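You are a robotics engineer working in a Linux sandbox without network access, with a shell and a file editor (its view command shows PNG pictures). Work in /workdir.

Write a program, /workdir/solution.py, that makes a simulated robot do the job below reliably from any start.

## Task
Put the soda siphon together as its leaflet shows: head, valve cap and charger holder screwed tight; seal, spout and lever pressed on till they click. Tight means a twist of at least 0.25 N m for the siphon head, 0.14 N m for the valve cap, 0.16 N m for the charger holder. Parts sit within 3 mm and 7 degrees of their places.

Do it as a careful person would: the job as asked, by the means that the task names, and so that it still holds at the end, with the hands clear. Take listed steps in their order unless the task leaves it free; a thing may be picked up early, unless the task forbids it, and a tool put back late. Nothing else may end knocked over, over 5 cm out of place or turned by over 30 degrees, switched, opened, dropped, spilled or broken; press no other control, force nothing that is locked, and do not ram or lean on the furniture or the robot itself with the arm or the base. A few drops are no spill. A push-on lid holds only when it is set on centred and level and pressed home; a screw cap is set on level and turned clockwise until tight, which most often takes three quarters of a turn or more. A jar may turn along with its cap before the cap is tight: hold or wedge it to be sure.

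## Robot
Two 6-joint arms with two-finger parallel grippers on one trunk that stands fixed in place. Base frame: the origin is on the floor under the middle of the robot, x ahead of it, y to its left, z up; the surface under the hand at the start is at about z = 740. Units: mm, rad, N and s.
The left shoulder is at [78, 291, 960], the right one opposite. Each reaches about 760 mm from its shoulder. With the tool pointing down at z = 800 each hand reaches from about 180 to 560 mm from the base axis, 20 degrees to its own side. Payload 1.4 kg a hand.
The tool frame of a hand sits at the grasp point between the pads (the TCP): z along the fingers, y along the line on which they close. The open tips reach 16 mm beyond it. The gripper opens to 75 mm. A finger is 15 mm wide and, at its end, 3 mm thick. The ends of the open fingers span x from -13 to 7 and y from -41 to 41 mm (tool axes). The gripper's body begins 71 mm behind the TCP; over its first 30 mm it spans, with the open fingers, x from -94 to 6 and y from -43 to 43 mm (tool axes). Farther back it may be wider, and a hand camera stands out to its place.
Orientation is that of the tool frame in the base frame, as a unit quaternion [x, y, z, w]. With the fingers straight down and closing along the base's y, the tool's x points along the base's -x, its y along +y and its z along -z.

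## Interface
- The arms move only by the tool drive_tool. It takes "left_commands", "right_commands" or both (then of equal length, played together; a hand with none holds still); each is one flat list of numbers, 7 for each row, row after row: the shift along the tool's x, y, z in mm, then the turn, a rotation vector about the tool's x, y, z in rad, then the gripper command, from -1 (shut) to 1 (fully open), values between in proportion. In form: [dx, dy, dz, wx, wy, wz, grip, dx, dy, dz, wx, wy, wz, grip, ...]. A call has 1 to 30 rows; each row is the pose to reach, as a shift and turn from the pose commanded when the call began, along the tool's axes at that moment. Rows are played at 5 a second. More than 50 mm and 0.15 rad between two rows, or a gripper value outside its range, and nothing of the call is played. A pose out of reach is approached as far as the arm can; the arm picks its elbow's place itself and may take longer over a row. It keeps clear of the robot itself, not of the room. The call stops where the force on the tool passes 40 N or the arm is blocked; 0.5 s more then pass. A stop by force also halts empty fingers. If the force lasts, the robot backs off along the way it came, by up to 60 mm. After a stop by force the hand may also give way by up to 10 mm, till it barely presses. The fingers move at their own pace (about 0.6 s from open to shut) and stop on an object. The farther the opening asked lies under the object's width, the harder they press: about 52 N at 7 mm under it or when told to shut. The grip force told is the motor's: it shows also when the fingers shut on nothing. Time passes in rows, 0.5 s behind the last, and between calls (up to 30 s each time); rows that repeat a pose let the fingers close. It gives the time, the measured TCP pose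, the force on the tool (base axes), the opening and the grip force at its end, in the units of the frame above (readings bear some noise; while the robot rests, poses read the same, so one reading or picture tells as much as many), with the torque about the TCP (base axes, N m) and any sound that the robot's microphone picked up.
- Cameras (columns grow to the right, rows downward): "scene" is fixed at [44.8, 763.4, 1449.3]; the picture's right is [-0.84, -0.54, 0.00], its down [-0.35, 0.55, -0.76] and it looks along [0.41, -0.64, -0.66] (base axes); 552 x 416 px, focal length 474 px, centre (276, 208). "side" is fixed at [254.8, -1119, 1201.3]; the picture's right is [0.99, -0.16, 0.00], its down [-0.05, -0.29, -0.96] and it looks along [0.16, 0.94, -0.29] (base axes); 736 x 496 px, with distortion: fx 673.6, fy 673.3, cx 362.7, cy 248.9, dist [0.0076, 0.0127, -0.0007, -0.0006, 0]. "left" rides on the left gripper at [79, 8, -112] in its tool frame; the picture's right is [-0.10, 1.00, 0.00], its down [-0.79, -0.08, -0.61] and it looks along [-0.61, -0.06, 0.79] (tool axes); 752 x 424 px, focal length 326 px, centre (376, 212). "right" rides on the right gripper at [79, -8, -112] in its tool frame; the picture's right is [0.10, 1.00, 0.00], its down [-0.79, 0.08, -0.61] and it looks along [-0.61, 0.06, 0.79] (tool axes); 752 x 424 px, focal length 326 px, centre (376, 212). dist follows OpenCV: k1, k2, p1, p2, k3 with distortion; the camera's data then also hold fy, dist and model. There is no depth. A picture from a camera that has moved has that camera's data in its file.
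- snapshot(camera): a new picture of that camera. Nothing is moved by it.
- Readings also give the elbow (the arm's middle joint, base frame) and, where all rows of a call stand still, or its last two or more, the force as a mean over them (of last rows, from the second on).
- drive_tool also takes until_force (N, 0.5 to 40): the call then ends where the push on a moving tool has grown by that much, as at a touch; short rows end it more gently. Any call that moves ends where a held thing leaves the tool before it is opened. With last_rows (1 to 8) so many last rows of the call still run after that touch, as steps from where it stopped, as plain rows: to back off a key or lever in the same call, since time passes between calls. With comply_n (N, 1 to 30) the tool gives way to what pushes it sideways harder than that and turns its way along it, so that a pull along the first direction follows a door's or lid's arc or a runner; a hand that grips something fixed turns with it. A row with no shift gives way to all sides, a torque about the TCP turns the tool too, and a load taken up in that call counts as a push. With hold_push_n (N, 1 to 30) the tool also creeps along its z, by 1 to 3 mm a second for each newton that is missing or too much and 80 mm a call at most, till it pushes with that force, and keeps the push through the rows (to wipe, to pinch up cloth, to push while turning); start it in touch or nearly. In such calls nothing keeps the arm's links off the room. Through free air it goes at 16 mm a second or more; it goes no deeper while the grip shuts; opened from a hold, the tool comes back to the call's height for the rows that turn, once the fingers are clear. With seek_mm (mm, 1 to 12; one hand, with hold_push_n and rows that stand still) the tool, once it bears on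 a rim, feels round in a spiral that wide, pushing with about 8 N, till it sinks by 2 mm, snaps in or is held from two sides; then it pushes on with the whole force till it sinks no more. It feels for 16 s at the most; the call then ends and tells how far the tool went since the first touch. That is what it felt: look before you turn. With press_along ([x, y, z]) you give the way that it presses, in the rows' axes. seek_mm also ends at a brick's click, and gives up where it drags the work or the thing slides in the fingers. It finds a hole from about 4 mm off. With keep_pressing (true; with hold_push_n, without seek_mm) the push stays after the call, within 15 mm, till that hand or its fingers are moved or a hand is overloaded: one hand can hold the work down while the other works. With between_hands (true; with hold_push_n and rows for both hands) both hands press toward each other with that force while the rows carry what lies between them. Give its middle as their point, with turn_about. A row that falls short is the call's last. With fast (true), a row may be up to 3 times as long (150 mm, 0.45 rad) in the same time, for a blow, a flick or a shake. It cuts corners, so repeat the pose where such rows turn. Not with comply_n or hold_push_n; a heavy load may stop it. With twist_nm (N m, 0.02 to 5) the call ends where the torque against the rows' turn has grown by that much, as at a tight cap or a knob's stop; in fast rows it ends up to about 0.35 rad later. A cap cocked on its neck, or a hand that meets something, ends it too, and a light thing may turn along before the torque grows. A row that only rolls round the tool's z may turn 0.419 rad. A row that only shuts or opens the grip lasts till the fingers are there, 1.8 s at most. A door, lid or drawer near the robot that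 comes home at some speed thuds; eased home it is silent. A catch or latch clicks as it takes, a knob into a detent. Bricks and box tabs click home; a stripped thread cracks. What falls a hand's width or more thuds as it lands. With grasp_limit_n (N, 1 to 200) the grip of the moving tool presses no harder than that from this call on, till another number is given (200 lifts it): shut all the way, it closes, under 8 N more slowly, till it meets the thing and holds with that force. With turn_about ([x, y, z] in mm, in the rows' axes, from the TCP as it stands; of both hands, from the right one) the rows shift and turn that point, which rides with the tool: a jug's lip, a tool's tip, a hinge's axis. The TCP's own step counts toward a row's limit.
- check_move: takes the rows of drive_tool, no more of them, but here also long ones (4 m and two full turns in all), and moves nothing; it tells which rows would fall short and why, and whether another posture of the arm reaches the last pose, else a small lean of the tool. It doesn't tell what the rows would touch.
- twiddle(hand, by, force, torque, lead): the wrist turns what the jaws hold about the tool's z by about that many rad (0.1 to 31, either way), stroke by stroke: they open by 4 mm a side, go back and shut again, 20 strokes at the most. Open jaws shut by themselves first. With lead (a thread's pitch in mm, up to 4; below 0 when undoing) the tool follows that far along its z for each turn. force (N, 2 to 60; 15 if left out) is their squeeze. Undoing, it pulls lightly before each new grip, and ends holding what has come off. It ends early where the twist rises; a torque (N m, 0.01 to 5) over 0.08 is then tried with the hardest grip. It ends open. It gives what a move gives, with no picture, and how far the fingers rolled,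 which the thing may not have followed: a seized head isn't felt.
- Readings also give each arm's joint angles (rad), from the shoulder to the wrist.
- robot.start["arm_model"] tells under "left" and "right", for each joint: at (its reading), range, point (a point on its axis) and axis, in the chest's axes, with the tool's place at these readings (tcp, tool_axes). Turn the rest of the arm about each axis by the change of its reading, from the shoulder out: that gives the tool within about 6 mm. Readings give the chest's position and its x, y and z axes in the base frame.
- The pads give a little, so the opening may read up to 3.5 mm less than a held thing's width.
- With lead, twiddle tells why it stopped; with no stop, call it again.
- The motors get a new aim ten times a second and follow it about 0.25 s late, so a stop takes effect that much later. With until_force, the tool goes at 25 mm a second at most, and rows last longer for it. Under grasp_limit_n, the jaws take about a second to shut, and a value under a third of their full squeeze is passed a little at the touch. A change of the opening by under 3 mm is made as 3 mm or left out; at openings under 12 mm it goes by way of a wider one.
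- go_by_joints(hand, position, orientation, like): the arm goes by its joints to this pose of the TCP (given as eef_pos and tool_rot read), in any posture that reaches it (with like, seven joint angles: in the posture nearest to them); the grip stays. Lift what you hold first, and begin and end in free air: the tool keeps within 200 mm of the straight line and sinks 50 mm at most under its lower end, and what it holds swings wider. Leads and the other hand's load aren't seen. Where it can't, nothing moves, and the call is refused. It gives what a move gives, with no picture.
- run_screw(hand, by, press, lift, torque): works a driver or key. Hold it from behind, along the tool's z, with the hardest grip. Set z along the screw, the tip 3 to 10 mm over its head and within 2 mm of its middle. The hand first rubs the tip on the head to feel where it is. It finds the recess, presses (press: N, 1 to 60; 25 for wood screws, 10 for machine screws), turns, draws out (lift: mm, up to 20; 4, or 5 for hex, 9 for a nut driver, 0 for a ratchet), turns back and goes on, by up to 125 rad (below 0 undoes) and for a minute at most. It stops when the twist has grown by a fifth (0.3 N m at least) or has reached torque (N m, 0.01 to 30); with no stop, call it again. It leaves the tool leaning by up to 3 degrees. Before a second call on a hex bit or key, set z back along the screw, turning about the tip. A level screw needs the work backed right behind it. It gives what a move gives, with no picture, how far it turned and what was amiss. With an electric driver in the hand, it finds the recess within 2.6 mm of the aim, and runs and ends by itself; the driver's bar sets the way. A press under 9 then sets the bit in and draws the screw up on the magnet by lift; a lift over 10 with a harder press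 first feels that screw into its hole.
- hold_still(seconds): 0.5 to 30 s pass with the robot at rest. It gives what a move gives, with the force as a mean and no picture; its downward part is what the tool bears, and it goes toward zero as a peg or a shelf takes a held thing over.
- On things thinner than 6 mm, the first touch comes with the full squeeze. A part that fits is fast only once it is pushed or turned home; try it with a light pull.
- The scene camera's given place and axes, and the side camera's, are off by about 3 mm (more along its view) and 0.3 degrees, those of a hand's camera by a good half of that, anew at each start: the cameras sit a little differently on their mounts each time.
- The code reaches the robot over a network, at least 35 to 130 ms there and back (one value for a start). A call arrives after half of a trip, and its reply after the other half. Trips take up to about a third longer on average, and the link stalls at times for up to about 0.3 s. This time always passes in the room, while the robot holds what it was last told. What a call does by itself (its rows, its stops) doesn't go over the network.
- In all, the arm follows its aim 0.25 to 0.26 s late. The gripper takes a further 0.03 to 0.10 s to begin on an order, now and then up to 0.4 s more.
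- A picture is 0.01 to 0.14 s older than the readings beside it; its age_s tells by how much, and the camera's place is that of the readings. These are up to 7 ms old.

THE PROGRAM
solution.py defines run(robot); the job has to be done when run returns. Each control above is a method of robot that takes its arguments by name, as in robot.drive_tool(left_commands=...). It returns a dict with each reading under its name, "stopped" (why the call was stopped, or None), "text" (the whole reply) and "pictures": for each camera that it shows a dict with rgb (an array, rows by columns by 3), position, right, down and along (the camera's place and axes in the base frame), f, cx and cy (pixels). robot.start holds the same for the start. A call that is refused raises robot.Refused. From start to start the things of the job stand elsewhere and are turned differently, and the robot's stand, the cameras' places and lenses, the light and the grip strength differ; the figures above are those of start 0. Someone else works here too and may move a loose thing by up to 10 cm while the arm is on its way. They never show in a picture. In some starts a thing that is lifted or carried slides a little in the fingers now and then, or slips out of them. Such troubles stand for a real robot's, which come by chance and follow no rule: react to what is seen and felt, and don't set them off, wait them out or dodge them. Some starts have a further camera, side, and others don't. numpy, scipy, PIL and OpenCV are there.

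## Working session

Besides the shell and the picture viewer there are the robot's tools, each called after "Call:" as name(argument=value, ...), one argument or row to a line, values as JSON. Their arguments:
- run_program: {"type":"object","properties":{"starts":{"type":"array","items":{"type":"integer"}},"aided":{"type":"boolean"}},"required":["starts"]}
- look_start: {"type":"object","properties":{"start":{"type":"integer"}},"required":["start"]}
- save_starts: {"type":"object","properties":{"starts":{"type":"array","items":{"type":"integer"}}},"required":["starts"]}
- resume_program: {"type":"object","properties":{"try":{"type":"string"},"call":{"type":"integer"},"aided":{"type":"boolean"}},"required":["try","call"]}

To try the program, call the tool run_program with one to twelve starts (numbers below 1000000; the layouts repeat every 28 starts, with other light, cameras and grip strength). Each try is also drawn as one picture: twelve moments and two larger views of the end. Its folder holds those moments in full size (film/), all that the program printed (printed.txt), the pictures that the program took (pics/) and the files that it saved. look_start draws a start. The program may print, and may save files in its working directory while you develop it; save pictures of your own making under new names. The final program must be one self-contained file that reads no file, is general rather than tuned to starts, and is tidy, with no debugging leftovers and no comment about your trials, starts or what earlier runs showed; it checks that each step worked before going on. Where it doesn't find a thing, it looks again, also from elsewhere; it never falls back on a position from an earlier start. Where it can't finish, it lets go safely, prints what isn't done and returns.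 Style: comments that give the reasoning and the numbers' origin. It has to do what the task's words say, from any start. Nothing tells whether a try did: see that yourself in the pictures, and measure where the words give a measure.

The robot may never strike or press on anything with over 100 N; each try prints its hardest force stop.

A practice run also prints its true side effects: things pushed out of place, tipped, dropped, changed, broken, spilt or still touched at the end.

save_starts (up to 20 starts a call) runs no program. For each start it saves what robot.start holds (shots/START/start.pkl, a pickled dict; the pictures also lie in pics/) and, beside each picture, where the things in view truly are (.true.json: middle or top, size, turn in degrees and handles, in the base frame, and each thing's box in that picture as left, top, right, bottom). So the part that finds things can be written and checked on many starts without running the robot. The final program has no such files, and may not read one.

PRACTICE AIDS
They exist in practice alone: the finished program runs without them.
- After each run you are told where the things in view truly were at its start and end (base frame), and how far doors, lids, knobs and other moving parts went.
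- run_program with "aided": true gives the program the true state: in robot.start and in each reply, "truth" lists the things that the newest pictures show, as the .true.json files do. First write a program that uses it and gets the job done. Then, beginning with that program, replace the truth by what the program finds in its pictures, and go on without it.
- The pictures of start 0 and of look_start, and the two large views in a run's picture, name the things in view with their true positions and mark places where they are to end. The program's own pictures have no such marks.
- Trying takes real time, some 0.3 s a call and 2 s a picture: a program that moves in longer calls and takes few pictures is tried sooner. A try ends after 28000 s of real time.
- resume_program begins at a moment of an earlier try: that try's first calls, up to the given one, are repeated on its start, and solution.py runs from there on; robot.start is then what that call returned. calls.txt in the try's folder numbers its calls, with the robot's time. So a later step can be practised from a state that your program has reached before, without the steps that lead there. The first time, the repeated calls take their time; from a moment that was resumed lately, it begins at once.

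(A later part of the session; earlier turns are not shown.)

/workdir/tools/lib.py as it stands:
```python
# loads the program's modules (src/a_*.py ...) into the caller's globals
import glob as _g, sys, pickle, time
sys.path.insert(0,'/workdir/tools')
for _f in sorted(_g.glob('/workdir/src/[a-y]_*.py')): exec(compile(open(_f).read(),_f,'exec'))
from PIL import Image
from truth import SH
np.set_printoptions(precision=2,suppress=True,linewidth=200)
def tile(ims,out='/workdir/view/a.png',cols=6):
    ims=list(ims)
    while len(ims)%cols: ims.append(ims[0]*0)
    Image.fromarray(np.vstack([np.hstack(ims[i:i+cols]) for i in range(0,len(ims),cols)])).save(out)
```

```bash
cd /workdir; cat src/h_plans.py
```

```text
# ---------------------------------------------------------------------------
# Where each part goes, and how to hold it on the way
# ---------------------------------------------------------------------------

@dataclass
class Seat:
    parent: str
    T: np.ndarray  # the fitted part's pose on its parent
    entry: float  # how far above that it first meets anything
    rim: float = -99.0  # the height on the fitted part that fingers have to stay above
    loose: float = 0.0  # how far above its place it stands till it is screwed or pressed home
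    droop: float = 5.0  # and by how many degrees it may lean till then


SEATS = {
    "collar": Seat("bottle", shift(z=157.8), 27.2),
    "sleeve": Seat("bottle", shift(z=129), 56, 56),
    "riser": Seat("bottle", shift(z=15.8), 172.3, 172.3),
    "gasket": Seat("bottle", shift(z=191.2), 5, -2, 2, 9),
    "head": Seat("bottle", shift(z=171), 28, loose=9),
    "piston": Seat("head", shift(z=40), 22, 22),
    "spring": Seat("head", shift(z=47.5), 28, 14.5),
    "cap": Seat("head", shift(z=52), 12, loose=4.5),
    "spout": Seat("head", pose(SPOUT_PIN) @ shift(z=40) @ turn("z", 180), 11.5, 0, 3, 12),
    "seal": Seat("head", pose(INLET) @ shift(z=40), 9.5, 8.7, 3, 9),
    "charger": Seat("head", pose(INLET) @ shift(z=40), 9.7),
    "holder": Seat("head", pose(INLET) @ shift(z=40), 64, loose=6),
    "lever": Seat("head", pose(LEVER_PIN) @ shift(z=40) @ turn("z", -90), 11.5, 0, 3, 12),
}


@dataclass
class Hold:
    """A place where a part can be gripped."""
    frame: np.ndarray  # on the part, midway between the pads; they close along its y
    width: float
    round: bool = True  # whether they may as well close along any other line square to its z
    cost: float = 0.0


HOLDS = {
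    "bottle": [Hold(shift(z=175), 35.2)],
    "collar": [Hold(shift(z=6), 56), Hold(shift(z=9), 56, cost=0.5)],
    "sleeve": [Hold(shift(z=57.4), 34.8), Hold(shift(z=46), 24.6, cost=1)],
    "riser": [Hold(shift(z=173.8), 31.6), Hold(shift(z=148), 8, cost=1)],
    "gasket": [Hold(shift(z=5), 34), Hold(shift(z=7), 34, cost=0.5)],
    "head": [Hold(shift(z=52), 22.4)],
    "piston": [Hold(shift(z=31), 4.8), Hold(shift(z=17), 4.8, cost=1)],
    "spring": [Hold(shift(z=12.5), 11.4), Hold(shift(z=15), 11.4)],
    "cap": [Hold(shift(z=9), 32)],
    "spout": [Hold(shift(z=10), 15.4)],
    "seal": [Hold(shift(z=10), 19), Hold(shift(z=11.7), 19)],
    "charger": [Hold(shift(z=46), 17.6), Hold(shift(z=53), 17.6, cost=0.5)],
    "holder": [Hold(shift(z=48), 29.6)],
    "lever": [Hold(shift(z=38), 15.8), Hold(shift(z=20), 15.8), Hold(shift(62, 0, 40.6) @ turn("x", 90), 6.4, False, 1)],
}

PLAY = 7.0  # between each open finger and the part
BACK = 45.0  # the straight approach to a grasp
HOVER = 10.0  # above a part's entry, where the way through free air ends
SPINS = ROUND | {"head"}  # these may be set down turned any way about their own axis


@dataclass
class Grasp:
    hand: str
    T: np.ndarray  # the tool's pose on the part
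    hold: Hold
    cost: float = 0.0

    @property
    def opening(self):
        return min(self.hold.width + 2 * PLAY, OPEN)


@dataclass
class Family:
    """Grasps between which a held part changes by no more than a spin that doesn't matter."""
    hold: Hold
    cost: float
    poses: np.ndarray


@functools.cache
def families(name):
    """All grasps in which the fingers meet a part only where they should."""
    found, (heights, backs, thick) = [], np.array(FINGER_SECTIONS[::-1]).T
    for hold, lean, depth in itertools.product(HOLDS[name], range(-170, 181, 10), (9, 6, 3.5)):
        poses = (hold.frame @ spins(10 if hold.round else 180) @ turn("y", -lean) @ DOWN @ shift(-1, 0, depth - 16))
        tried = poses[:1] if name in ROUND else poses
        x, y, z = np.moveaxis((SHAPES[name].skin - tried[:, None, :3, 3]) @ tried[:, :3, :3], -1, 0)
        between = (x < 7) & (z < 17) & (x > np.interp(z, heights, backs) - 1)
        out = np.abs(y) - hold.width / 2
        bad = (between & (out > 0.5) & (out < PLAY + np.interp(z, heights, thick) + 3)) | ((z < -60) & (x < 15) & (x > -105))
        poses = poses[np.broadcast_to(~bad.any(axis=1), len(poses))]
        found += [Family(hold, hold.cost + (9 - depth) / 5, group)
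                  for group in ([poses] if name in SPINS else poses[:, None]) if len(group)]
    return found


def strain(q, margin=0.05):
    """The cost of postures so near a limit of the arm."""
    spare = leeway(q)
    return np.where(spare < margin, np.inf, 25 * np.maximum(0.35 - spare, 0) ** 2)


def crowding(clearance, margin=2.5):
    return np.inf if clearance < margin else (NEAR - clearance) ** 2 / 60


def cheapest(costs, further, tries):
    """The least sum of a cost and a further one that is slow to reckon, and its index; None if all are infinite.

    It gives up after so many tries once something will do, else after five times as many.
    """
    best, chosen = np.inf, None
    for count, index in enumerate(np.argsort(costs)):
        if costs[index] >= best or count >= tries * (5 if chosen is None else 1):
            break
        cost = costs[index] + further(index)
        if cost < best:
            best, chosen = cost, index
    return best, chosen


def release_height(name, T, width):
    """How far above its seat a part has to be let go, so that the fingers stay off the rim."""
    points = apply(T, hand_points("left", round(width), False)[0])
    tips = points[np.linalg.norm(points[:, :2], axis=1) < 22, 2].min(initial=999)
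    return max(SEATS[name].rim + 1 - tips, SEATS[name].loose)


class Station:
    """A pose in which a part is taken or left, with what that costs in each of some families of grasps.

    A subclass tells which poses the tool passes through there, and what else speaks against a grasp.
    A plan keeps full margins; once the part is in hand, a small share of them has to do.
    """

    def __init__(self, planner, rooms, name, T, kinds, share=1.0):
        self.planner, self.rooms, self.name, self.T, self.kinds, self.known = planner, rooms, name, T, kinds, {}
        self.share, self.around = share, planner.bodies(name, *SIDE)
        self.starts = np.cumsum([0] + [len(family.poses) for family in kinds])
        self.poses = np.concatenate([family.poses for family in kinds])
        bias = self.bias() + np.repeat(planner.whim(len(kinds)), np.diff(self.starts))
        fine, self.costs = np.isfinite(bias), {hand: bias.copy() for hand in rooms}
        way = self.way(fine)
        for hand, costs in self.costs.items():
            costs[fine] += strain(planner.posture(hand, way), 0.07 * share - 0.02).max(axis=0, initial=0)
            for degrees in self.pivots:
                costs[fine] += 2 * (leeway(planner.posture(hand, way[0] @ turn("y", degrees))) < 0)
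        self.rough = np.array([np.minimum.reduceat(costs, self.starts[:-1]) for costs in self.costs.values()])

    def least(self, extra=0.0):
        """The cost of the best grasp of all, given extra costs by hand and family."""
        hands, count = list(self.rooms), len(self.kinds)
        return cheapest((self.rough + extra + [family.cost for family in self.kinds]).ravel(), lambda index: (
            self.best(hands[index // count], index % count)[0] - self.rough.flat[index]), 8)[0]

    def hidden(self, hand, T):
        """Whether something else stands between the hand's camera and its fingertips, which would then work blindly."""
        eye, tips = apply(T @ shift(z=-18), camera_mount(hand)[:3, 3]), apply(T, (0, 0, 8))
        return cast(self.around, eye, unit(tips - eye)[None])[0][0] < math.dist(eye, tips) - 15

    def best(self, hand, kind):
        """The cost and the tool's pose on the part for the best of a family, the things around allowed for."""
        def further(index):
            clearance = NEAR
            for T in self.way([self.starts[kind] + index])[:, 0]:
                opening = min(self.kinds[kind].hold.width + 2 * self.play, OPEN)
                clearance = min(clearance, self.rooms[hand].clearance(T, self.planner.posture(hand, T), opening))
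                if clearance < 2.5 * self.share:
                    break
            cost = crowding(clearance, 2.5 * self.share)
            return cost if np.isinf(cost) else cost + 4 * self.hidden(hand, self.T @ self.poses[self.starts[kind] + index])

        if (hand, kind) not in self.known:
            cost, index = cheapest(self.costs[hand][self.starts[kind]:self.starts[kind + 1]], further, 4)
            self.known[hand, kind] = cost, None if index is None else self.kinds[kind].poses[index]
        return self.known[hand, kind]


class OnTable(Station):
    play, pivots = PLAY, ()

    def bias(self):
        """Best are fingers that point down and close on a level line."""
        tools = self.T @ self.poses
        slant, down = np.abs(tools[:, 2, 1]), -tools[:, 2, 2]
        tips = tools[:, 2] @ (6, 0, 16, 1)
        fine = (down > 0.25 * self.share) & (slant < 0.7 - 0.1 * self.share) & (tips > TABLE + 0.7 * self.share)
        return np.where(fine, 3 * slant + 2 * (1 - down), np.inf)

    def way(self, which):
        tools = self.T @ self.poses[which]
        return np.array([tools, tools @ shift(z=-BACK / 2), tools @ shift(z=-BACK), shift(z=25) @ tools])


class OnSeat(Station):
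    play, pivots = 3.0, (-7, 7)  # the hand has to make up for a part that pivots between the pads

    def bias(self):
        self.low = np.repeat([release_height(self.name, family.poses[0], family.hold.width) for family in self.kinds],
                             np.diff(self.starts))
        # The part has to be well inside its seat's mouth before it is let go.
        seat = SEATS[self.name]
        limit = max((seat.rim if seat.rim > 0 else seat.entry) - 1.5 - 3 * self.share, seat.loose)
        return np.where(self.low <= limit, self.low / 15, np.inf)

    def way(self, which):
        tools, entry = self.T @ self.poses[which], SEATS[self.name].entry
        low = tools.copy()
        low[:, 2, 3] += self.low[which] + 3
        return np.array([low, low @ shift(z=-15), low @ shift(z=-35), shift(z=entry / 2 + HOVER) @ tools,
                         shift(z=entry + HOVER) @ tools])


def rough_transfer(start, end):
    """Hands by families: the cost of taking a part from one station to another, the things around left aside."""
    return start.rough + end.rough + [family.cost for family in start.kinds]


def transfer(start, end):
    """The best grasp that takes a part from one station to another, or None."""
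    hands, count = list(start.rooms), len(start.kinds)

    def further(index):
        row, kind = divmod(index, count)
        there = end.best(hands[row], kind)[0] - end.rough[row, kind]
        return there if np.isinf(there) else there + start.best(hands[row], kind)[0] - start.rough[row, kind]

    cost, index = cheapest(rough_transfer(start, end).ravel(), further, 30)
    if index is not None:
        hand, kind = hands[index // count], index % count
        return Grasp(hand, start.best(hand, kind)[1], start.kinds[kind].hold, cost)


class Planner(Arms):
    def __init__(self, robot):
        super().__init__(robot)
        self.setbacks = 0

    def whim(self, count):
        """Costs by chance, which grow with each setback in a step, so that what failed isn't just repeated."""
        return 0.5 * max(self.setbacks - 1, 0) * self.chance.random(count)

    def seat(self, name):
        return self.pose(SEATS[name].parent) @ SEATS[name].T

    def height(self, name):
        """How far a part is above its seat."""
        return (inv(self.seat(name)) @ self.pose(name))[2, 3]

    def astray(self, name):
        """The way sideways that would centre a part on its seat. One that goes into a bore counts at its mouth."""
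        level = max(SEATS[name].rim - self.height(name), 0)
        return (apply(self.seat(name), (0, 0, level + self.height(name))) - apply(self.pose(name), (0, 0, level)))[:2]

    def over_seat(self, name):
        return name in SEATS and np.linalg.norm(self.astray(name)) < 15

    def rooms(self, *but):
        """What each arm has to keep clear of while the other is parked."""
        return {hand: Room(self, hand, OTHER[hand], *but) for hand in SIDE}

    def free_spots(self, name):
        """Places on bare table with room for a thing, well apart, the best first."""
        free = cKDTree(np.vstack([apply(self.pose(other), SHAPES[other].skin)[:, :2]
                                  for other in self.things() if other != name])).query(PLACES)[0]
        radius = 45 if name == "bottle" else SHAPES[name].radius
        costs = np.maximum(65 + radius - free, 0) ** 2 / 900
        costs += np.linalg.norm((PLACES - (320 if name == "bottle" else 390, 0)) * (1, 0.8), axis=2) / 40
        if name == "bottle":
            # Up at the head, the fingers can point down only within 385 mm of a shoulder. The other hand has to watch.
            near, far = np.sort([np.linalg.norm(PLACES - shoulder(hand)[:2], axis=2) for hand in SIDE], axis=0)
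            costs += np.maximum(near - 370, 0) / 15 + np.maximum(far - 600, 0) / 30
        costs[(np.minimum(free, depth_within(self.vacant)) < radius + 15) | (PLACES[..., 0] < 250)] = np.inf
        while np.isfinite(costs).any():
            spot = PLACES.reshape(-1, 2)[costs.argmin()]
            costs[np.linalg.norm(PLACES - spot, axis=2) < 90] = np.inf
            yield spot

    def plan(self, name, share=1.0, roll=0, good=6):
        """The grasp in which to lift a part, and the station to set it down at first if no good grasp also fits it.

        With a roll, the hand comes at the part askew by so many degrees, and the closing pads tilt it to suit.
        """
        rooms, kinds = self.rooms(), families(name)
        askew = [Family(family.hold, family.cost, family.poses @ turn("z", roll)) for family in kinds]
        here = OnTable(self, rooms, name, self.pose(name), askew, share)
        seat = OnSeat(self, rooms, name, self.seat(name), kinds, share)
        direct = transfer(here, seat)
        if direct and direct.cost < good:
            return direct, None
        stops = [OnTable(self, rooms, name, resting(name, tilt, *spot, degrees), kinds)
                 for spot in itertools.islice(self.free_spots(name), 5) for tilt in SETTLED[name]
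                 for degrees in ([0] if name in SPINS and tilt % 180 == 0 else range(0, 360, 30))]

        def further(index):
            with self.supposing(name, stops[index].T):
                stops[index].rooms = self.rooms()
            legs = transfer(here, stops[index]), transfer(stops[index], seat)
            return sum(leg.cost if leg else np.inf for leg in legs) - rough[index]

        rough = np.array([rough_transfer(here, stop).min() + rough_transfer(stop, seat).min() for stop in stops])
        cost, index = cheapest(rough, further, 6)
        # Setting a part down on the way has to be worth it.
        if index is None or (direct and direct.cost < cost / 2 + 3):
            return direct, None
        return transfer(here, stops[index]), stops[index]

    def low_way(self, hand, goal, shun):
        """Tool poses that take the bottle to a goal low over the table, and round other things as far as it shuns them.

        It is tall and heavy: should it slip, it stays upright only if it lands flat and from a small height.
        """
        start, places, tops = self.pose(hand), PLACES.reshape(-1, 2), 30.0 * (depth_within(self.vacant) < 45).ravel()
        for name in set(self.things()) - {"bottle"}:
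            near = cKDTree(apply(self.pose(name), SHAPES[name].skin)[:, :2]).query(places)[0] < 45 + 15
            tops[near] = np.maximum(tops[near], highest(name, self.pose(name)) - TABLE)
        grid, ends = cKDTree(places), np.array([(T @ self.local["bottle"])[:3, 3] for T in (start, goal)])
        (first, last), far = grid.query(ends[:, :2])[1], np.linalg.norm(places - shoulder(hand)[:2], axis=1)
        costs = 1 + shun * (4 * (tops > 0) + tops / 8) + np.abs(far - np.clip(far, *sorted(far[[first, last]]))) / 8
        steps = grid.sparse_distance_matrix(grid, 1.5 * CELL).multiply(costs)
        path, before = [first], dijkstra(steps, indices=last, return_predecessors=True)[1]
        while path[-1] != last:
            path.append(before[path[-1]])
        # It rises before it comes to a thing, and the grid's corners are rounded.
        feet = np.c_[places[path], TABLE + 20 + maximum_filter1d(tops[path], 5)]
        feet = np.vstack([ends[0], uniform_filter1d(feet, 5, axis=0, mode="nearest"), ends[1]])
        poses = [pose(foot, blend(start, goal, k / (len(feet) - 1)) @ self.local["bottle"]) @ inv(self.local["bottle"])
                 for k, foot in enumerate(feet)]
        room, postures = Room(self, hand), self.posture(hand, np.array(poses))
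        clear = all(room.clearance(T, q, self.opening[hand]) > 5 for T, q in zip(poses, postures))
        return poses if clear and leeway(postures).min() > 0 else None

    def view(self, hand, spot, radius, across, drop=0):
        """Takes a hand's camera to see a spot well, at a wide angle to other lines of sight; tells whether it could."""
        # A large thing is seen from farther off, and one on the table also from higher up, clear of its neighbours.
        low = spot[2] < TABLE + 60
        others, wide, steepness = self.bodies(*SIDE), max(radius - 35, 0) / 3 + 6 * low, 55 if low else 30
        worker = gripper(OTHER[hand], shift(z=-min(drop, 12)) @ self.pose(OTHER[hand]), self.opening[OTHER[hand]])
        targets = spot + np.mgrid[-1:2, -1:2, -1:2].reshape(3, -1).T * (radius / 2, radius / 2, 5)
        # The spot is put in the upper half of the picture, which the fingers leave free.
        fars, holds = zip(*[(far, shift(z=-far) @ turn("z", roll) @ turn("x", -up) @ turn("y", aside)
                             @ inv(camera_mount(hand))) for far in np.array((150, 190, 240, 310)) + 9 * wide
                            for roll in range(0, 360, 30) for aside, up in ((0, 14), (-20, 12), (20, 12))])
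        poses, costs = [], []
        for around, down in itertools.product(range(0, 360, 15), (12, 22, 35, 50, 65)):
            sight = turn("z", around) @ turn("y", 90 + down)
            eye = spot - 200 * sight[:3, 2]
            rays, lengths = unit(targets - eye), np.linalg.norm(targets - eye, axis=1)
            hidden = (cast(others, eye, rays)[0] < lengths - 2 * radius) | (cast(worker, eye, rays)[0] < lengths)
            cost = 5 * hidden.mean() + abs(down - steepness) / (30 if low else 50)
            cost += sum(2.5 * (unit(line[:2]) @ unit(sight[:2, 2])) ** 2 for line in across)
            poses.extend(pose(spot) @ sight @ holds)
            costs.extend(cost + np.array(fars) / 80)
        room, postures = Room(self, hand, drop=drop), self.posture(hand, np.array(poses))

        def further(index):
            clearance = room.clearance(poses[index], postures[index], OPEN, True) - wide
            return np.inf if clearance < 18 else max(35 - clearance, 0) / 20

        costs = costs + strain(postures, 0.1) + self.whim(len(costs))
        for _ in range(4):
            if (index := cheapest(costs, further, 200)[1]) is None:
                break
            try:
                self.travel(hand, poses[index], OPEN, (20, 20))
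                return True
            except NoWay:
                costs[np.abs(postures - postures[index]).max(axis=1) < 0.6] = np.inf
        return False
```

```bash
cd /workdir; cat src/f_sight.py; cat src/b_parts.py | sed -n 60,97p; cat tools/lg.sh tools/st.sh
```

```text
# ---------------------------------------------------------------------------
# Finding things on the table and following them
# ---------------------------------------------------------------------------

# The colour that leads to each thing (None: any small patch of edges). Things are sought in this order,
# the unmistakable ones first, so that they are accounted for when the plain ones are sought.
CUES = {"head": GREEN, "collar": BLUE, "gasket": RED, "block": WOOD, "riser": YELLOW, "holder": GREEN,
        "bottle": None, "seal": ORANGE, "cap": BLACK, "lever": BLACK, "piston": BRASS, "sleeve": None,
        "charger": SLATE, "spout": None, "spring": None}
PLAIN = {"bottle", "sleeve", "charger", "spout", "spring"}
CELL = 10
PLACES = np.mgrid[150:801:CELL, -600:601:CELL].transpose(1, 2, 0)  # a grid over the table


def depth_within(mask):
    """How far each of the places lies inside a patch of them."""
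    return CELL * (cv2.distanceTransform(np.uint8(mask), cv2.DIST_L2, 5) - 0.5)


def level_frame(name, T):
    """The base's axes at a thing's middle."""
    return pose(apply(T, SHAPES[name].middle))


def resting_spread(name, T, mm, degrees):
    """The spread of a thing that may have slid and turned on the table."""
    flat = abs(T[2, 2]) > 0.99
    A = adjoint(inv(T) @ level_frame(name, T))
    return A @ np.diag(sigmas((mm, mm, 0.05 if flat else 0.25), (*[0.05 if flat else 0.5] * 2, degrees)) ** 2) @ A.T


class Sight(Belief):
    def __init__(self):
        super().__init__()
        self.opening = dict.fromkeys(SIDE, OPEN)
        self.whites = {hand: [] for hand in SIDE}
        self.strayed = set(CUES)  # things that haven't been found yet, or weren't where they should be
        self.support = {}  # how well the pictures bore out each find
        # For each of the places: how far it is from the table's edge, and whether nothing unknown lies on it.
        self.inland, self.vacant = np.full(PLACES.shape[:2], 99, np.float32), None

    def placed(self):
        return [name for name in self.things() if self.root(name) not in self.strayed and name not in self.strayed]

    def bodies(self, *but):
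        return ([(SHAPES[name], self.pose(name)) for name in self.placed() if name not in but]
                + [body for hand in SIDE if hand not in but for body in gripper(hand, self.pose(hand), self.opening[hand])])

    def state(self):
        return {hand: (self.read[hand], self.q[hand], self.opening[hand]) for hand in SIDE}

    def restore(self, state):
        for hand, (T, q, self.opening[hand]) in state.items():
            self.note(hand, T, q)

    def develop(self, hand, data):
        """A picture with the state of the arms it was taken in."""
        picture = Picture(data, self.pose(hand + " eye"))
        picture.hand, picture.state = hand, self.state()
        uv = np.mgrid[4:picture.size[0]:12, 4:picture.size[1]:12].reshape(2, -1).T
        # The table is the bright, nearly grey surface within reach.
        rgb, far = picture.smooth[uv[:, 1], uv[:, 0]], np.linalg.norm(picture.on_plane(uv, TABLE)[:, :2], axis=1)
        grey = rgb[(far < 720) & (rgb.min(axis=1) > 0.7 * rgb.max(axis=1)) & (rgb.max(axis=1) > 100)]
        if len(grey) > 150 or not self.whites[hand]:
            self.whites[hand].append(np.median(grey if len(grey) else rgb, axis=0))
        picture.balance(np.median(self.whites[hand], axis=0))
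        return picture

    def recall(self, picture):
        """Goes back to the moment of a picture; gives the name of its camera."""
        self.restore(picture.state)
        picture.T = self.pose(picture.hand + " eye")
        return picture.hand + " eye"

    def see_fingers(self, picture):
        """Learns how the camera sits on its hand."""
        for side in (-1, 1):
            eye, hand = self.recall(picture), picture.hand
            T = self.pose(hand) @ shift(y=side * self.opening[hand] / 2)
            H = self.relative(hand, eye, T)
            fit = Fit(picture, FINGERTIPS[side], T, H @ self.P @ H.T, [])
            if fit.edges > 0.6:
                self.learn(H, fit.information / 4, fit.pull / 4)

    def unsettle(self, name, share=1.0):
        """Admits that a thing may have moved a little: slid or swung between the pads, or slid on the table."""
        root = self.root(name)
        if root in SIDE:
            self.loosen(name, share * sigmas((1, 0.15, 1), (0.8, 2, 0.8)), self.pose(root) @ shift(z=10))
        else:
            self.loosen(root, share * sigmas((1, 1, 0), (0, 0, 1)), level_frame(root, self.pose(root)))

    def match(self, picture, name, slack=0.0):
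        """Fits a thing to a picture, with so many mm more doubt than is known of."""
        T, H = self.pose(name), self.relative(name, self.recall(picture))
        A = adjoint(pose(SHAPES[name].middle))
        spread = H @ self.P @ H.T + A @ np.diag(sigmas(slack, slack / 3) ** 2) @ A.T
        fit = Fit(picture, SHAPES[name], T, spread, self.bodies(name))
        fit.visible = fit.outline.shown > 0.25 or len(fit.outline) >= 30
        # In the hand's shadow a colour may be lost, and the edges alone have to convince.
        # The spout mirrors the table along its outline, so half of its edges may not show.
        coloured = fit.colour > 0.2 or not fit.tinted or name in PLAIN
        enough = 0.4 if name == "spout" else 0.5 if coloured else 0.68
        fit.good = fit.edges > enough and fit.visible and fit.off @ fit.off < 30
        return fit, H

    def see(self, picture, wanted, others=True):
        """Learns from the things in a picture. Tells of each in view whether it was where it should be.

        Plain things are easily mistaken, so they count only if they are wanted; those get a wider search too.
        """
        seen = {}
        for name in [name for name in CUES if name in self.placed() and (name in wanted or (others and name not in PLAIN))]:
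            fit, H = self.match(picture, name)
            if name in wanted and fit.edges < 0.75 and fit.visible:
                wide, _ = self.match(picture, name, 4.0)
                if wide.good and wide.edges > fit.edges + 0.1:
                    self.loosen(picture.hand, sigmas(3, 0.5))
                    self.unsettle(name, 3)
                    fit, H = self.match(picture, name)
            if fit.good and (name in wanted or self.parent[name] or fit.outline.shown > 0.5):
                self.learn(H, fit.information, fit.pull)
                seen[name] = True
            elif fit.outline.shown > 0.6 and len(fit.outline) >= 16:
                seen[name] = False
        return seen

    def unexplained(self, picture, mask, name, margin=0):
        """A mask at half size, less what lies out of reach, on other things or within a margin of them."""
        v, u = np.nonzero(mask[::2, ::2])
        x, y, _ = picture.on_plane(2 * np.c_[u, v], TABLE + 10).T
        # A tall thing at the end of the arms' reach hides the table some way beyond.
        u, v = (a[(x > 130) & (np.hypot(x - 60, np.abs(y) - 300) < 830) & (np.abs(y) < 720)] for a in (u, v))
        free = np.isinf(cast(self.bodies(name), picture.eye, picture.rays(2 * np.c_[u, v]))[0])
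        masks = np.zeros((2, *mask[::2, ::2].shape), np.uint8)
        masks[free.astype(int), v, u] = 1
        return masks[1] & ~cv2.dilate(masks[0], np.ones((2 * margin + 1,) * 2))

    def patches(self, picture, name):
        """The places of patches of a thing's colour and size on bare table, each with how far off it may be."""
        shape, cue, leads = SHAPES[name], CUES[name], []
        if name == "bottle":  # it mirrors the room, but is large enough to be tried everywhere
            places = PLACES[8::5, ::5].reshape(-1, 2)
            return [(at, 15) for at in places[picture.inside(picture.project(np.insert(places, 2, TABLE + 90, axis=1)))]]
        mask = self.unexplained(picture, picture.colours[cue] if cue else picture.steep, name)
        _, _, boxes, middles = cv2.connectedComponentsWithStats(cv2.dilate(mask, np.ones((2, 2), np.uint8)))
        for (left, top, width, height, area), uv in zip(boxes[1:], 2 * middles[1:] - 1):
            around = picture.bare[max(2 * top - 8, 0):2 * (top + height) + 6, max(2 * left - 8, 0):2 * (left + width) + 6]
            rim = np.r_[around[0], around[-1], around[:, 0], around[:, -1]].mean()
            at = picture.on_plane(uv[None], TABLE + min(shape.middle[2], 15))[0]
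            across = 2 * math.hypot(width, height) * np.linalg.norm(at - picture.eye) / picture.focus
            if area >= 7 and rim > 0.3 and 0.6 * shape.radius < across < 4.5 * shape.radius + 10:
                leads.append((at[:2], 0.35 * shape.radius + 2))
        return leads

    def on_table(self, points, margin):
        return sample(self.inland, ((points[None, :, :2] - PLACES[0, 0]) / CELL)[..., ::-1])[0] > margin

    def clutter(self, picture, name):
        """Like patches, but the 15 places on the table that have the most edges which nothing accounts for."""
        sharp = picture.steep & (cv2.morphologyEx(picture.smooth[..., 1], cv2.MORPH_GRADIENT, np.ones((3, 3))) > 12)
        v, u = np.nonzero(self.unexplained(picture, sharp, name, 3))
        size = np.clip(SHAPES[name].radius, 15, 40)
        points = picture.on_plane(2 * np.c_[np.r_[u, 0], np.r_[v, 0]], TABLE + 5)
        cells, counts = np.unique(np.round(points[self.on_table(points, 15), :2] / size), axis=0, return_counts=True)
        return [(size * at, 0.45 * size) for at in cells[np.argsort(-counts)[:min(np.sum(counts > 4), 15)]]]

    def guesses(self, picture, name, leads):
        """The poses of a thing that one picture suggests."""
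        self.recall(picture)
        shape, others = SHAPES[name], self.bodies(name)
        starts = [(9, self.pose(name), 5)] if self.parent.get(name, name) is None else []  # it may not have moved
        for (at, doubt), tilt in itertools.product(leads(picture, name), RESTS[name]):
            tried = []
            for degrees in [0] if name in ROUND and tilt % 180 == 0 else range(0, 360, 10 if shape.radius > 60 else 20):
                T = resting(name, tilt, *at, degrees)
                outline = Outline(picture, shape, T, others if shape.radius > 90 else [])
                if len(outline) >= 8 and outline.shown > 0.4:
                    reach = int(2 * doubt * picture.focus / np.linalg.norm(T[:3, 3] - picture.eye))
                    tried.append((sum(agreement(picture, outline, outline.uv, min(reach, 70))).max(), T, doubt))
            starts += sorted(tried, key=lambda entry: -entry[0])[:2 if tilt == RESTS[name][0] else 1]
        fits = [Fit(picture, shape, T, resting_spread(name, T, doubt, 7), others)
                for score, T, doubt in sorted(starts, key=lambda entry: -entry[0])[:20] if score > 0.2]
        fits = [fit for fit in fits if fit.outline.shown > 0.4]
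        return [fit.T for fit in sorted(fits, key=lambda fit: -self.evidence(name, fit))[:2] if self.evidence(name, fit) > 0]

    def evidence(self, name, fit):
        """How much a fit speaks for (above zero) or against a thing being there.

        A true fit finds 65 to 95 % of its edges, one on print or on another thing 50 to 65 %. It also has its
        colour and bare table beside it, though less surely: black and metal shine, and things stand close.
        """
        if len(fit.outline) < 8:
            return 0.0
        crowded = 0 if name == "bottle" else max(0.55 - fit.apart(), 0)
        tint = np.interp(fit.colour, (0, 0.25, 0.45, 1), (-0.4, -0.1, 0, 0.2)) if fit.tinted else 0
        return max(fit.edges - 0.55 - crowded / 2 + tint, -0.25) * fit.outline.shown

    def find(self, pictures, names=CUES, near=None):
        """Seeks strayed things in some pictures, or just near a spot in them, and keeps each one's best guess."""
        now = self.state()
        for name in [name for name in names if name in self.strayed and name not in self.parent.values()]:
            self.support[name], found, first = self.likeliest(name, pictures, near)
            if found is not None:
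                self.add(name, None, found, resting_spread(name, found, 12, 4))
                self.strayed.remove(name)
                for picture in sorted(pictures, key=lambda picture: picture is not first):
                    self.see(picture, [name], False)
        self.restore(now)

    def likeliest(self, name, pictures, near):
        """The evidence for the best guess at a thing's pose, that guess or None, and the picture it came from."""
        best, found, first = 0.1, None, None
        taken = cKDTree(np.vstack([apply(T, shape.skin) for shape, T in self.bodies()]))
        for leads, source in itertools.product((self.patches, self.clutter), pictures):
            if best > (1 if leads == self.patches else 0.4):
                break
            for T in self.guesses(source, name, leads):
                middle = apply(T, SHAPES[name].middle)
                if ((found is not None and np.abs(gap(T, found) / sigmas(3, 5)).max() < 1)
                        or (near is not None and math.dist(near[:2], middle[:2]) > 140)
                        or taken.query(middle)[0] < 8 or not self.on_table(middle[None], 0)):
                    continue
                spread, total = resting_spread(name, T, 3, 3) + self.spread(self.recall(source), None, T), 0
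                for picture in pictures:
                    doubt = spread + self.spread(self.recall(picture), None, T)
                    total += self.evidence(name, Fit(picture, SHAPES[name], T, doubt, self.bodies()))
                total *= 1 if usual(name, T) else 0.75
                if total > best:
                    best, found, first = total, T, source
        return best, found, first

    def find_siphon(self, pictures):
        """Finds the bottle with the parts on it up to 10 cm from its last place, turned any way: roughly, then closely."""
        now, last, found = self.state(), self.pose("bottle"), []
        parts = [name for name in self.things() if self.root(name) == "bottle"]
        siphon = Assembly([(SHAPES[name], inv(last) @ self.pose(name)) for name in parts])
        for T in [last, *(pose(aside) @ last for aside in 75 * spins(60)[:, :3, 0])]:
            for step, doubt in ((45, 25), (15, 6)):
                fits = np.array([[Fit(picture, siphon, start, self.spread(self.recall(picture), None, start)
                                      + resting_spread("bottle", start, doubt, 6), self.bodies()) for picture in pictures]
                                 for start in T @ spins(step if "head" in parts else 360)])
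                scores = np.array([[fit.edges * fit.colour * fit.outline.shown for fit in row] for row in fits])
                best = scores.sum(axis=1).argmax()
                T = fits[best, scores[best].argmax()].T
                T = resting("bottle", 0, *T[:2, 3], heading(T[:3, 0]))
            found.append((scores[best].max(), T))
            if found[-1][0] > 0.25:
                break
        score, T = max(found, key=lambda entry: entry[0])
        if score > 0.15:
            self.add("bottle", None, T, resting_spread("bottle", T, 5, 4))
            self.strayed.remove("bottle")
            for picture in pictures:
                self.see(picture, {"bottle", "head"} & set(parts))
        self.restore(now)

    def find_swing(self, name, pictures):
        """Finds which way a part points that is loose on its pin. A mere fit would be content with its socket."""
        start, swings, scores = self.local[name], np.arange(-48, 49, 6), []
        self.loosen(name, sigmas(0.1, (1.5, 1.5, 3)))
        for degrees in swings:
            self.local[name] = start @ turn("z", degrees)
            fits = [self.match(picture, name)[0] for picture in pictures]
            # Seen from the side, all swings look much alike, and their scores differ by 15 edge points by chance.
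            scores.append(sum((fit.edges - 0.55) * len(fit.outline) for fit in fits) - 15 * (degrees != 0) - abs(degrees) / 8)
        self.local[name] = start @ turn("z", swings[np.argmax(scores)])

    def find_spring(self, pictures):
        """Whether the spring shows in its tower, or on the tower's rim.

        Seen from above, the empty bore and the rim are black or brassy, with next to no blue in them. The coils
        are grey, and fill 40 % or more of the bore.
        """
        shares = []
        for radii, height in (((3.5, 4.5, 5.3), 61.3), ((8, 9, 10), 62)):
            points, grey = apply(self.pose("head"), np.vstack([r * spins(10)[:, :3, 0] for r in radii]) + height * UP), []
            for picture in pictures:
                self.recall(picture)
                uv, rays = picture.project(points), unit(points - picture.eye)
                free = cast(self.bodies("spring"), picture.eye, rays)[0] > np.linalg.norm(points - picture.eye, axis=1) - 1.5
                red, _, blue = (sample(picture.smooth, uv[None])[0] / picture.white).T
                grey.extend(((blue > 0.08) & (blue > 0.45 * red))[free & picture.inside(uv) & (rays[:, 2] < -0.42)])
            shares.append(sum(grey) / max(len(grey), 30))
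        self.add("spring", "head", shift(z=62), np.diag(sigmas(1, 1) ** 2))
        fit = max((self.match(picture, "spring", 3)[0] for picture in pictures), key=lambda fit: fit.edges * fit.good)
        on_rim = fit.good and fit.edges > 0.68 and not shares[0] > 0.25 > shares[1]
        self.local["spring"] = inv(self.pose("head")) @ fit.T if on_rim else shift(z=47.5)
        return on_rim or shares[0] > 0.25

    def find_leaflet(self, pictures):
        """Stands the leaflet where the pictures agree best on the print that it bears."""
        now, inks, best = self.state(), [], -np.inf
        for picture in pictures:
            self.recall(picture)
            uv = np.mgrid[0:picture.size[1]:4, 0:picture.size[0]:4][::-1]
            depth, _ = cast(self.bodies("leaflet"), picture.eye, picture.rays(uv.reshape(2, -1).T))
            hidden = cv2.dilate(np.uint8(np.isfinite(depth)).reshape(uv.shape[1:]), np.ones((5, 5)))
            hidden[[0, -1]] = hidden[:, [0, -1]] = 1  # what lies outside a picture has no vote
            fine, broad = (cv2.GaussianBlur(picture.smooth[..., 1], (0, 0), blur)[::4, ::4] for blur in (3, 8))
            inks.append(np.clip(20 * (broad - fine) / (broad + 30), -1, 1) * (hidden == 0))
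        self.restore(now)
        # Each slanting plane is tried as a long strip, in which the sheet is the best run of 28 columns.
        up, along = np.mgrid[0:1:20j, -720:721:15]
        for degrees, far in itertools.product(range(-60, 61, 2), range(450, 900, 8)):
            points = apply(turn("z", degrees), np.dstack([far + 134 * up, along, TABLE + 265 * up]))
            ink = np.array([sample(image, picture.project(points) / 4) for picture, image in zip(pictures, inks)])
            pairs = (ink.sum(axis=0) ** 2 - (ink ** 2).sum(axis=0)) / np.maximum(np.count_nonzero(ink, axis=0), 1)
            votes = np.convolve(pairs.sum(axis=0), np.ones(28), "same") * (np.abs(points[0, :, 1]) < 500)
            if votes.max() > best:
                best, T = votes.max(), turn("z", degrees) @ shift(far, along[0, votes.argmax()] - 7, TABLE)
        self.add("leaflet", None, T, np.zeros((6, 6)))

    def find_table(self, pictures):
        """Takes the table for the hull of the largest pale patch. The floor is red, but for its thin joints."""
        now, votes = self.state(), np.zeros(PLACES.shape[:2])
        for picture in pictures:
            self.recall(picture)
            uv = picture.project(np.insert(PLACES, 2, TABLE, axis=2))
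            free = np.isinf(cast(self.bodies(), picture.eye, picture.rays(uv.reshape(-1, 2)))[0]).reshape(votes.shape)
            votes += (free & picture.inside(uv)) * (sample(picture.pale.astype(np.float32), uv) - 0.5)
        self.restore(now)
        pale, other = (cv2.morphologyEx(np.uint8(mask), cv2.MORPH_OPEN, np.ones((3, 3))) for mask in (votes > 0, votes < 0))
        _, labels, sizes, _ = cv2.connectedComponentsWithStats(pale)
        hull = cv2.convexHull(cv2.findNonZero(np.uint8(labels == 1 + sizes[1:, -1].argmax())))
        table = cv2.fillConvexPoly(np.zeros_like(pale), hull, 1)
        self.inland, self.vacant = depth_within(table), table > other
    "block": Shape(box(WOOD, (-90, 90), (-28, 28), (0, 38)), step=8),
    "leaflet": Shape(Block(PAPER, [(x + d, y, z) for x, z in ((0, 0), (134, 265)) for d in (0, 2) for y in (-210, 210)]),
                     step=14),
}

ROUND = set(SHAPES) - {"head", "spout", "lever", "block", "leaflet"}

# How each may rest on the table, as its turn about its x axis; the usual way first. The odd angles
# are those of a part lying on its wide end and its narrow one.
RESTS = {
    "bottle": [0], "collar": [0], "sleeve": [0, 84.8, 180], "riser": [86], "gasket": [0], "head": [0],
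    "piston": [0, 98.4], "spring": [0, 90], "cap": [0, 180, 90], "spout": [92, -92], "seal": [0, 90],
    "charger": [0, 90], "holder": [92.6, 0], "lever": [90, -90], "block": [0], "leaflet": [0],
}

# The rests in which a part may be set down on its way: it stays put, and can be taken up again.
SETTLED = {name: RESTS[name] if name in ("spout", "lever") else RESTS[name][:1] for name in RESTS} | {
    "sleeve": [0, 84.8], "charger": [90], "holder": [92.6, 0], "cap": [0, 90], "piston": [0, 98.4]}


def usual(name, T):
    """Whether a thing rests the way it nearly always does."""
    return abs(T[2, 2] - math.cos(math.radians(RESTS[name][0]))) < 0.3


def lowest(name, T):
    return apply(T, SHAPES[name].skin)[:, 2].min()


def highest(name, T):
    return apply(T, SHAPES[name].skin)[:, 2].max()


def resting(name, tilt, x, y, degrees):
    """The pose of a thing on the table with its middle over (x, y)."""
    T = turn("z", degrees) @ turn("x", tilt)
    middle = apply(T, SHAPES[name].middle)
    return shift(x - middle[0], y - middle[1], TABLE - lowest(name, T)) @ T
#!/bin/bash
# lg.sh RUN from to : compact log
awk -v a=$2 -v b=$3 '{if (match($0,/^  #[0-9]+/)) n=substr($0,4,RLENGTH-3)+0; if (n>=a && n<=b) print}' /workdir/runs/$1*/log.txt | sed -E 's/ +/ /g; s/\[ /[/g; s/ drive//; s/ sd \[.*//; s/(seen)( (block|leaflet))*/\1/' | cut -c1-${4:-170}
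#!/bin/bash
# st.sh RUN 'from pattern' 'to pattern' [lines] : steps, pecks and looks
grep -E '^(>>|<<|!!|PECK)|look|heard|stopped' runs/$1*/log.txt | sed -E 's/ +/ /g; s/\[ /[/g; s/ sd \[.*//; s/ (blo|lea|hol|sea|cap|lev|pis|col|hea|ris|gas)\b//g; s/aim \[[^]]*\] //' | awk -v a="$2" -v b="$3" '$0~a{p=1} $0~b{p=0} p' | cut -c1-${5:-140} | head -${4:-40}
```

```bash
cd /workdir; export OPENBLAS_NUM_THREADS=1; tools/lg.sh 051_start2983 690 830 190 | grep -v "^ *$" | cut -c1-190 | awk 'NR<=200' | grep -E "look|PECK|heard|<<|>>|!!|snap|seen|stopped" | head -70; python tools/zm.py spring 60 -d 051_start2983:698,699,714,715,718,719,733,734,810,811,814,815
```

```text
>> watch left 41.41552683657517
>> insert spring
 #694 look l seen HEAD cap lev pis SPRING | spring rel [0.73 -1.7 40.46 -1.61 0.66]
 #695 look r seen HEAD col sea cap pis SPRING | spring rel [-0.96 1.3 42.1 -1.58 -0.21]
 #698 look l seen HEAD cap lev SPRING | spring rel [-1.55 -0.32 31.12 1.24 -0.75]
 #699 look r seen HEAD col sea cap SPRING | spring rel [-1.41 -0.56 30.83 1.3 -0.98]
PECK spring False aim [0. 0.] from [0.29 0.24 31.75 0.05 -0.22] to [0.92 -0.96 11.89 -0.47 0.05]
 #714 look l seen HEAD sea cap lev SPRING | spring rel [0.88 -1.61 13. 1.56 -1.32]
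 #715 look r seen HEAD col sea cap | spring rel [0.69 -1.23 13.26 1.59 -1.36]
 #718 look l seen HEAD cap lev SPRING | spring rel [-0.31 -1.06 26.55 1.16 -0.53]
 #719 look r seen HEAD col sea cap SPRING | spring rel [0.92 -3.7 22.84 5.68 -4.84]
PECK spring False aim [-0.13 0.11] from [-1.86 1.14 28.57 0.31 -0.5 ] to [0.98 -0.51 12.17 -0.05 0.21]
 #733 look l seen HEAD sea cap lev SPRING | spring rel [2.27 -0.76 27.34 -0.83 0.27]
 #734 look r seen HEAD col sea cap | spring rel [3.91 -2.43 27.05 -0.83 0.27]
PECK spring False aim [0.02 -0.24] from [0.17 -0.79 25.64 0.13 0.05] to [1.14 -1.36 11.06 -0. 0.41]
>> watch left 37.305506418833374 True
 #749 look l seen HEAD sea cap lev SPRING | spring rel [-2.01 0.38 32.15 -0.09 0.4 ]
 #750 look r seen HEAD col pis SPRING | spring rel [-0.77 -1.89 27.65 0.27 1.66]
PECK spring False aim [0.18 0.23] from [2.39 -0.42 32.39 -0.27 0.18] to [1.11 0.61 5.42 -0.09 -0.09]
 #769 look l seen HEAD sea cap lev SPRING | spring rel [-1.92 3.53 15.86 2.55 -3.57]
 #770 look r seen HEAD col SPRING | spring rel [4.83 -6.02 15.58 -2.89 2.63]
PECK spring True aim [-0.33 -0.06] from [-0.63 -0.12 21.32 0.2 0.08] to [-0.42 0.45 -0.64 0.73 -0.03]
 #781 look l seen HEAD col sea cap lev | spring rel [-0.77 0.03 -0.38 0.73 -0.07]
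 #782 look r seen HEAD col pis SPRING | spring rel [7.04 -7.77 3.53 -0.21 -0.41]
 #785 look l seen HEAD col sea cap lev SPRING | spring rel [0.98 -0.84 20.02 0.93 -1.88]
 #786 look r seen HEAD col SPRING | spring rel [2.88 -3.4 18.62 -0.14 1.55]
PECK spring True aim [0.32 -0.2 ] from [0.33 -1.63 19.67 0.17 0.39] to [0.53 -0.53 -0.94 0.39 0.12]
 #797 look l seen HEAD col sea cap lev | spring rel [1.13 0.34 -0.81 0.37 0.21]
 #798 look r seen HEAD col pis | spring rel [5.63 -2.99 -3.1 0.3 0.15]
 #801 look l seen HEAD col sea cap lev SPRING | spring rel [-0.99 -1.78 9.86 1.05 -1.9 ]
 #802 look r seen HEAD col SPRING | spring rel [1.51 -6.14 7.83 2.1 -1.39]
PECK spring True aim [-0.11 0.4 ] from [-1.2 2.83 11.99 0.47 -0.76] to [0.05 0.04 -0.85 0.28 -0.69]
 #810 look l seen HEAD col sea cap lev | spring rel [0.87 0.53 -0.74 0.13 -0.74]
 #811 look r seen HEAD col pis | spring rel [0.89 0.54 -0.76 0.16 -0.74]
>> release spring
 #812 1281.2 l n3 [0. 0. 0. 0. 0. 0. -0.32] -> [373.3, 210.7, 984.5] F [2.7, 0.4, 1.3] M [0.05, 0.02, 0.03] w 25.8 0.2 ['heard: thud, thud, thud']
>> sits spring
 #814 look l seen HEAD col sea cap lev pis 
 #815 look r seen HEAD col pis 
 #816 look l seen HEAD col sea cap lev pis 
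 #817 look r seen HEAD col pis 
 #824 look l seen HEAD pis 
<< sits True False
<< release spring [0. 0. 0. 0.2 -0.1] yaw -0.0 {}
>> mount cap
>> orient cap
>> pick cap
 #829 look l seen CAP 
```

View /workdir/view/a.png

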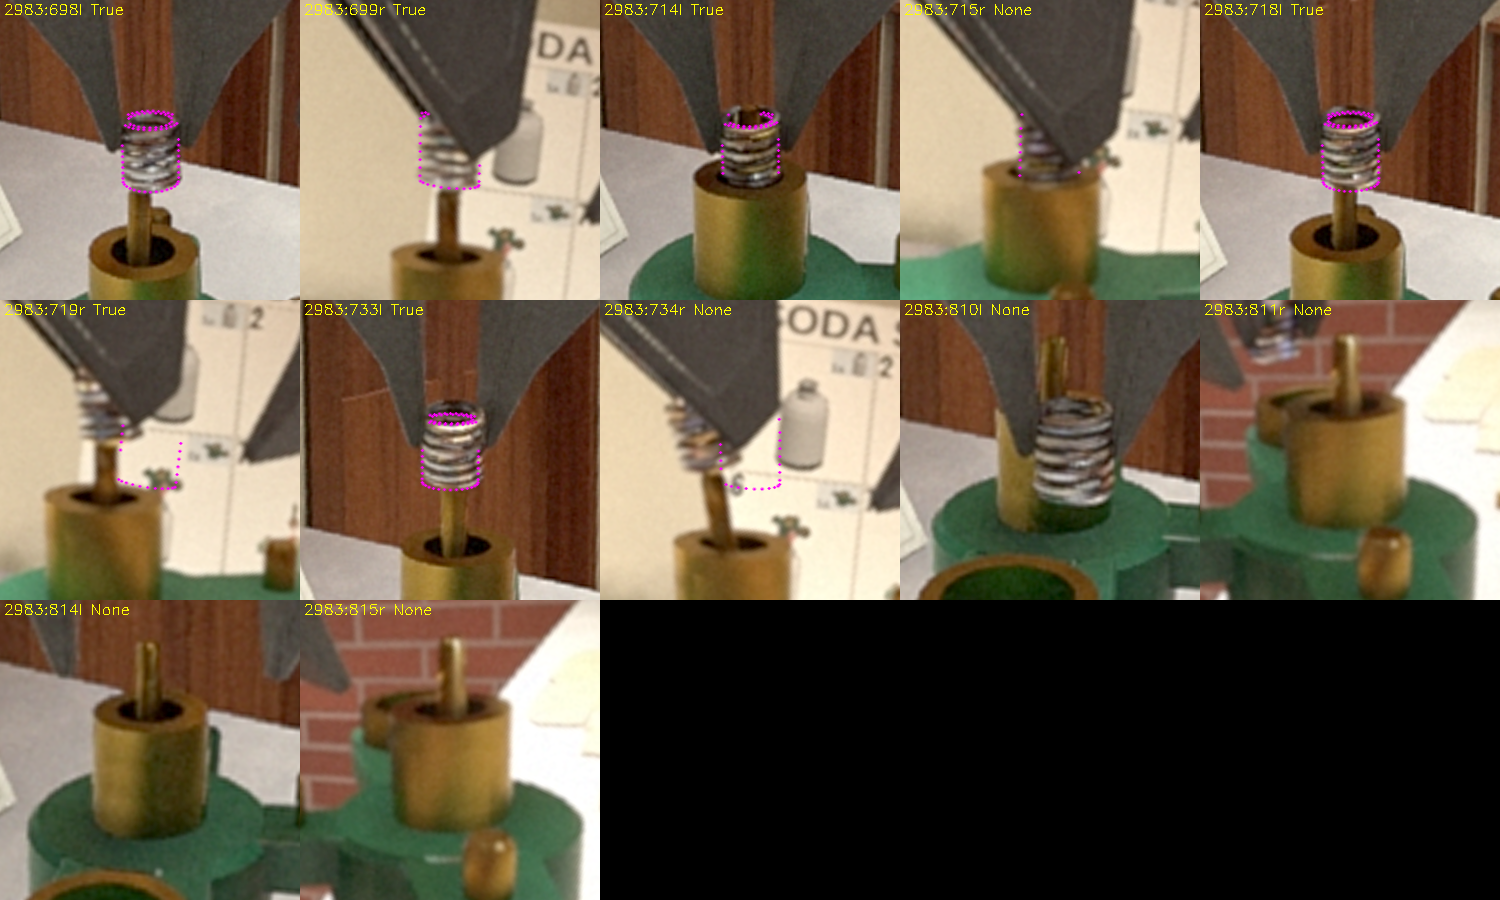

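```bash
cd /workdir; export OPENBLAS_NUM_THREADS=1
for r in runs/048_* runs/049_* runs/051_*; do echo -n "$(basename $r): "; awk '/^>> sits spring/{p=1} /^<< sits/{if(p)printf("[%s] ",$3); p=0} p&&/look/{printf("%s%s ", $3, ($0~/ SPRING/)?"+":"-")}' $r/log.txt; echo; done; cat tools/drops.py | head -40; python tools/drops.py 04 051
```

```text
048_start2940: l- r- [True] 
048_start2942: l- r- [True] 
048_start2943: r- l- [True] 
048_start2944: r- l- [True] 
048_start2945: r- l- [True] 
048_start2946: 
048_start2947: l- r- [True] 
048_start2948: r- l- r+ l+ r- [True] 
048_start2949: r- l- [True] 
048_start2950: r- l- [True] 
049_start2941: 
049_start2954: r- l- r- l- l- [True] 
049_start2955: l- r- [True] 
049_start2956: l- r- [True] 
049_start2963: r- l- [True] 
049_start2964: r- l- [True] 
049_start2965: r- l- [True] 
049_start2966: r- l- [True] 
049_start2967: l- r- [True] 
049_start2971: l- r- [True] 
051_start2968: l- r- [True] 
051_start2969: r- l- [True] 
051_start2973: r- l- [True] 
051_start2974: r- l- r+ l- r- [True] 
051_start2976: r- l- [True] 
051_start2979: 
051_start2982: r- l- r+ l+ l+ [True] 
051_start2983: l- r- l- r- l- [True] 
051_start2985: l- r- [True] 
051_start2999: l- r- [True] 
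# which parts left the fingers, and whether the job got past that part afterwards
import re,sys,glob
for f in sorted(sum([glob.glob(f'/workdir/runs/{r}*/log.txt') for r in sys.argv[1:]],[])):
    L=open(f).read().split('\n'); part=step=''
    for i,l in enumerate(L):
        if l.startswith('>> ') and l.split()[1] in('pick','carry','set_down','insert'): step,part=l.split()[1:3]
        if 'left the tool' in l:
            later=[x.split()[2] for x in L[i:] if x.startswith('>> mount')]
            print(f.split('/')[-2],l.split()[0],step,part,'thud' if 'thud' in l else '','recovered' if set(later)-{part} or (part=='lever' and '<< push None True' in L[i:]) else 'NOT')
042_start2825 #420 set_down head thud NOT
047_start2926 #49 set_down bottle  recovered
047_start2928 #353 pick head  recovered
048_start2944 #165 carry sleeve  recovered
048_start2945 #1292 insert seal  NOT
048_start2946 #47 set_down bottle  NOT
051_start2974 #1216 carry seal thud NOT
051_start2979 #220 set_down riser  recovered
051_start2979 #348 carry head thud NOT
051_start2982 #1031 pick charger  recovered
051_start2983 #1113 pick seal  recovered
```

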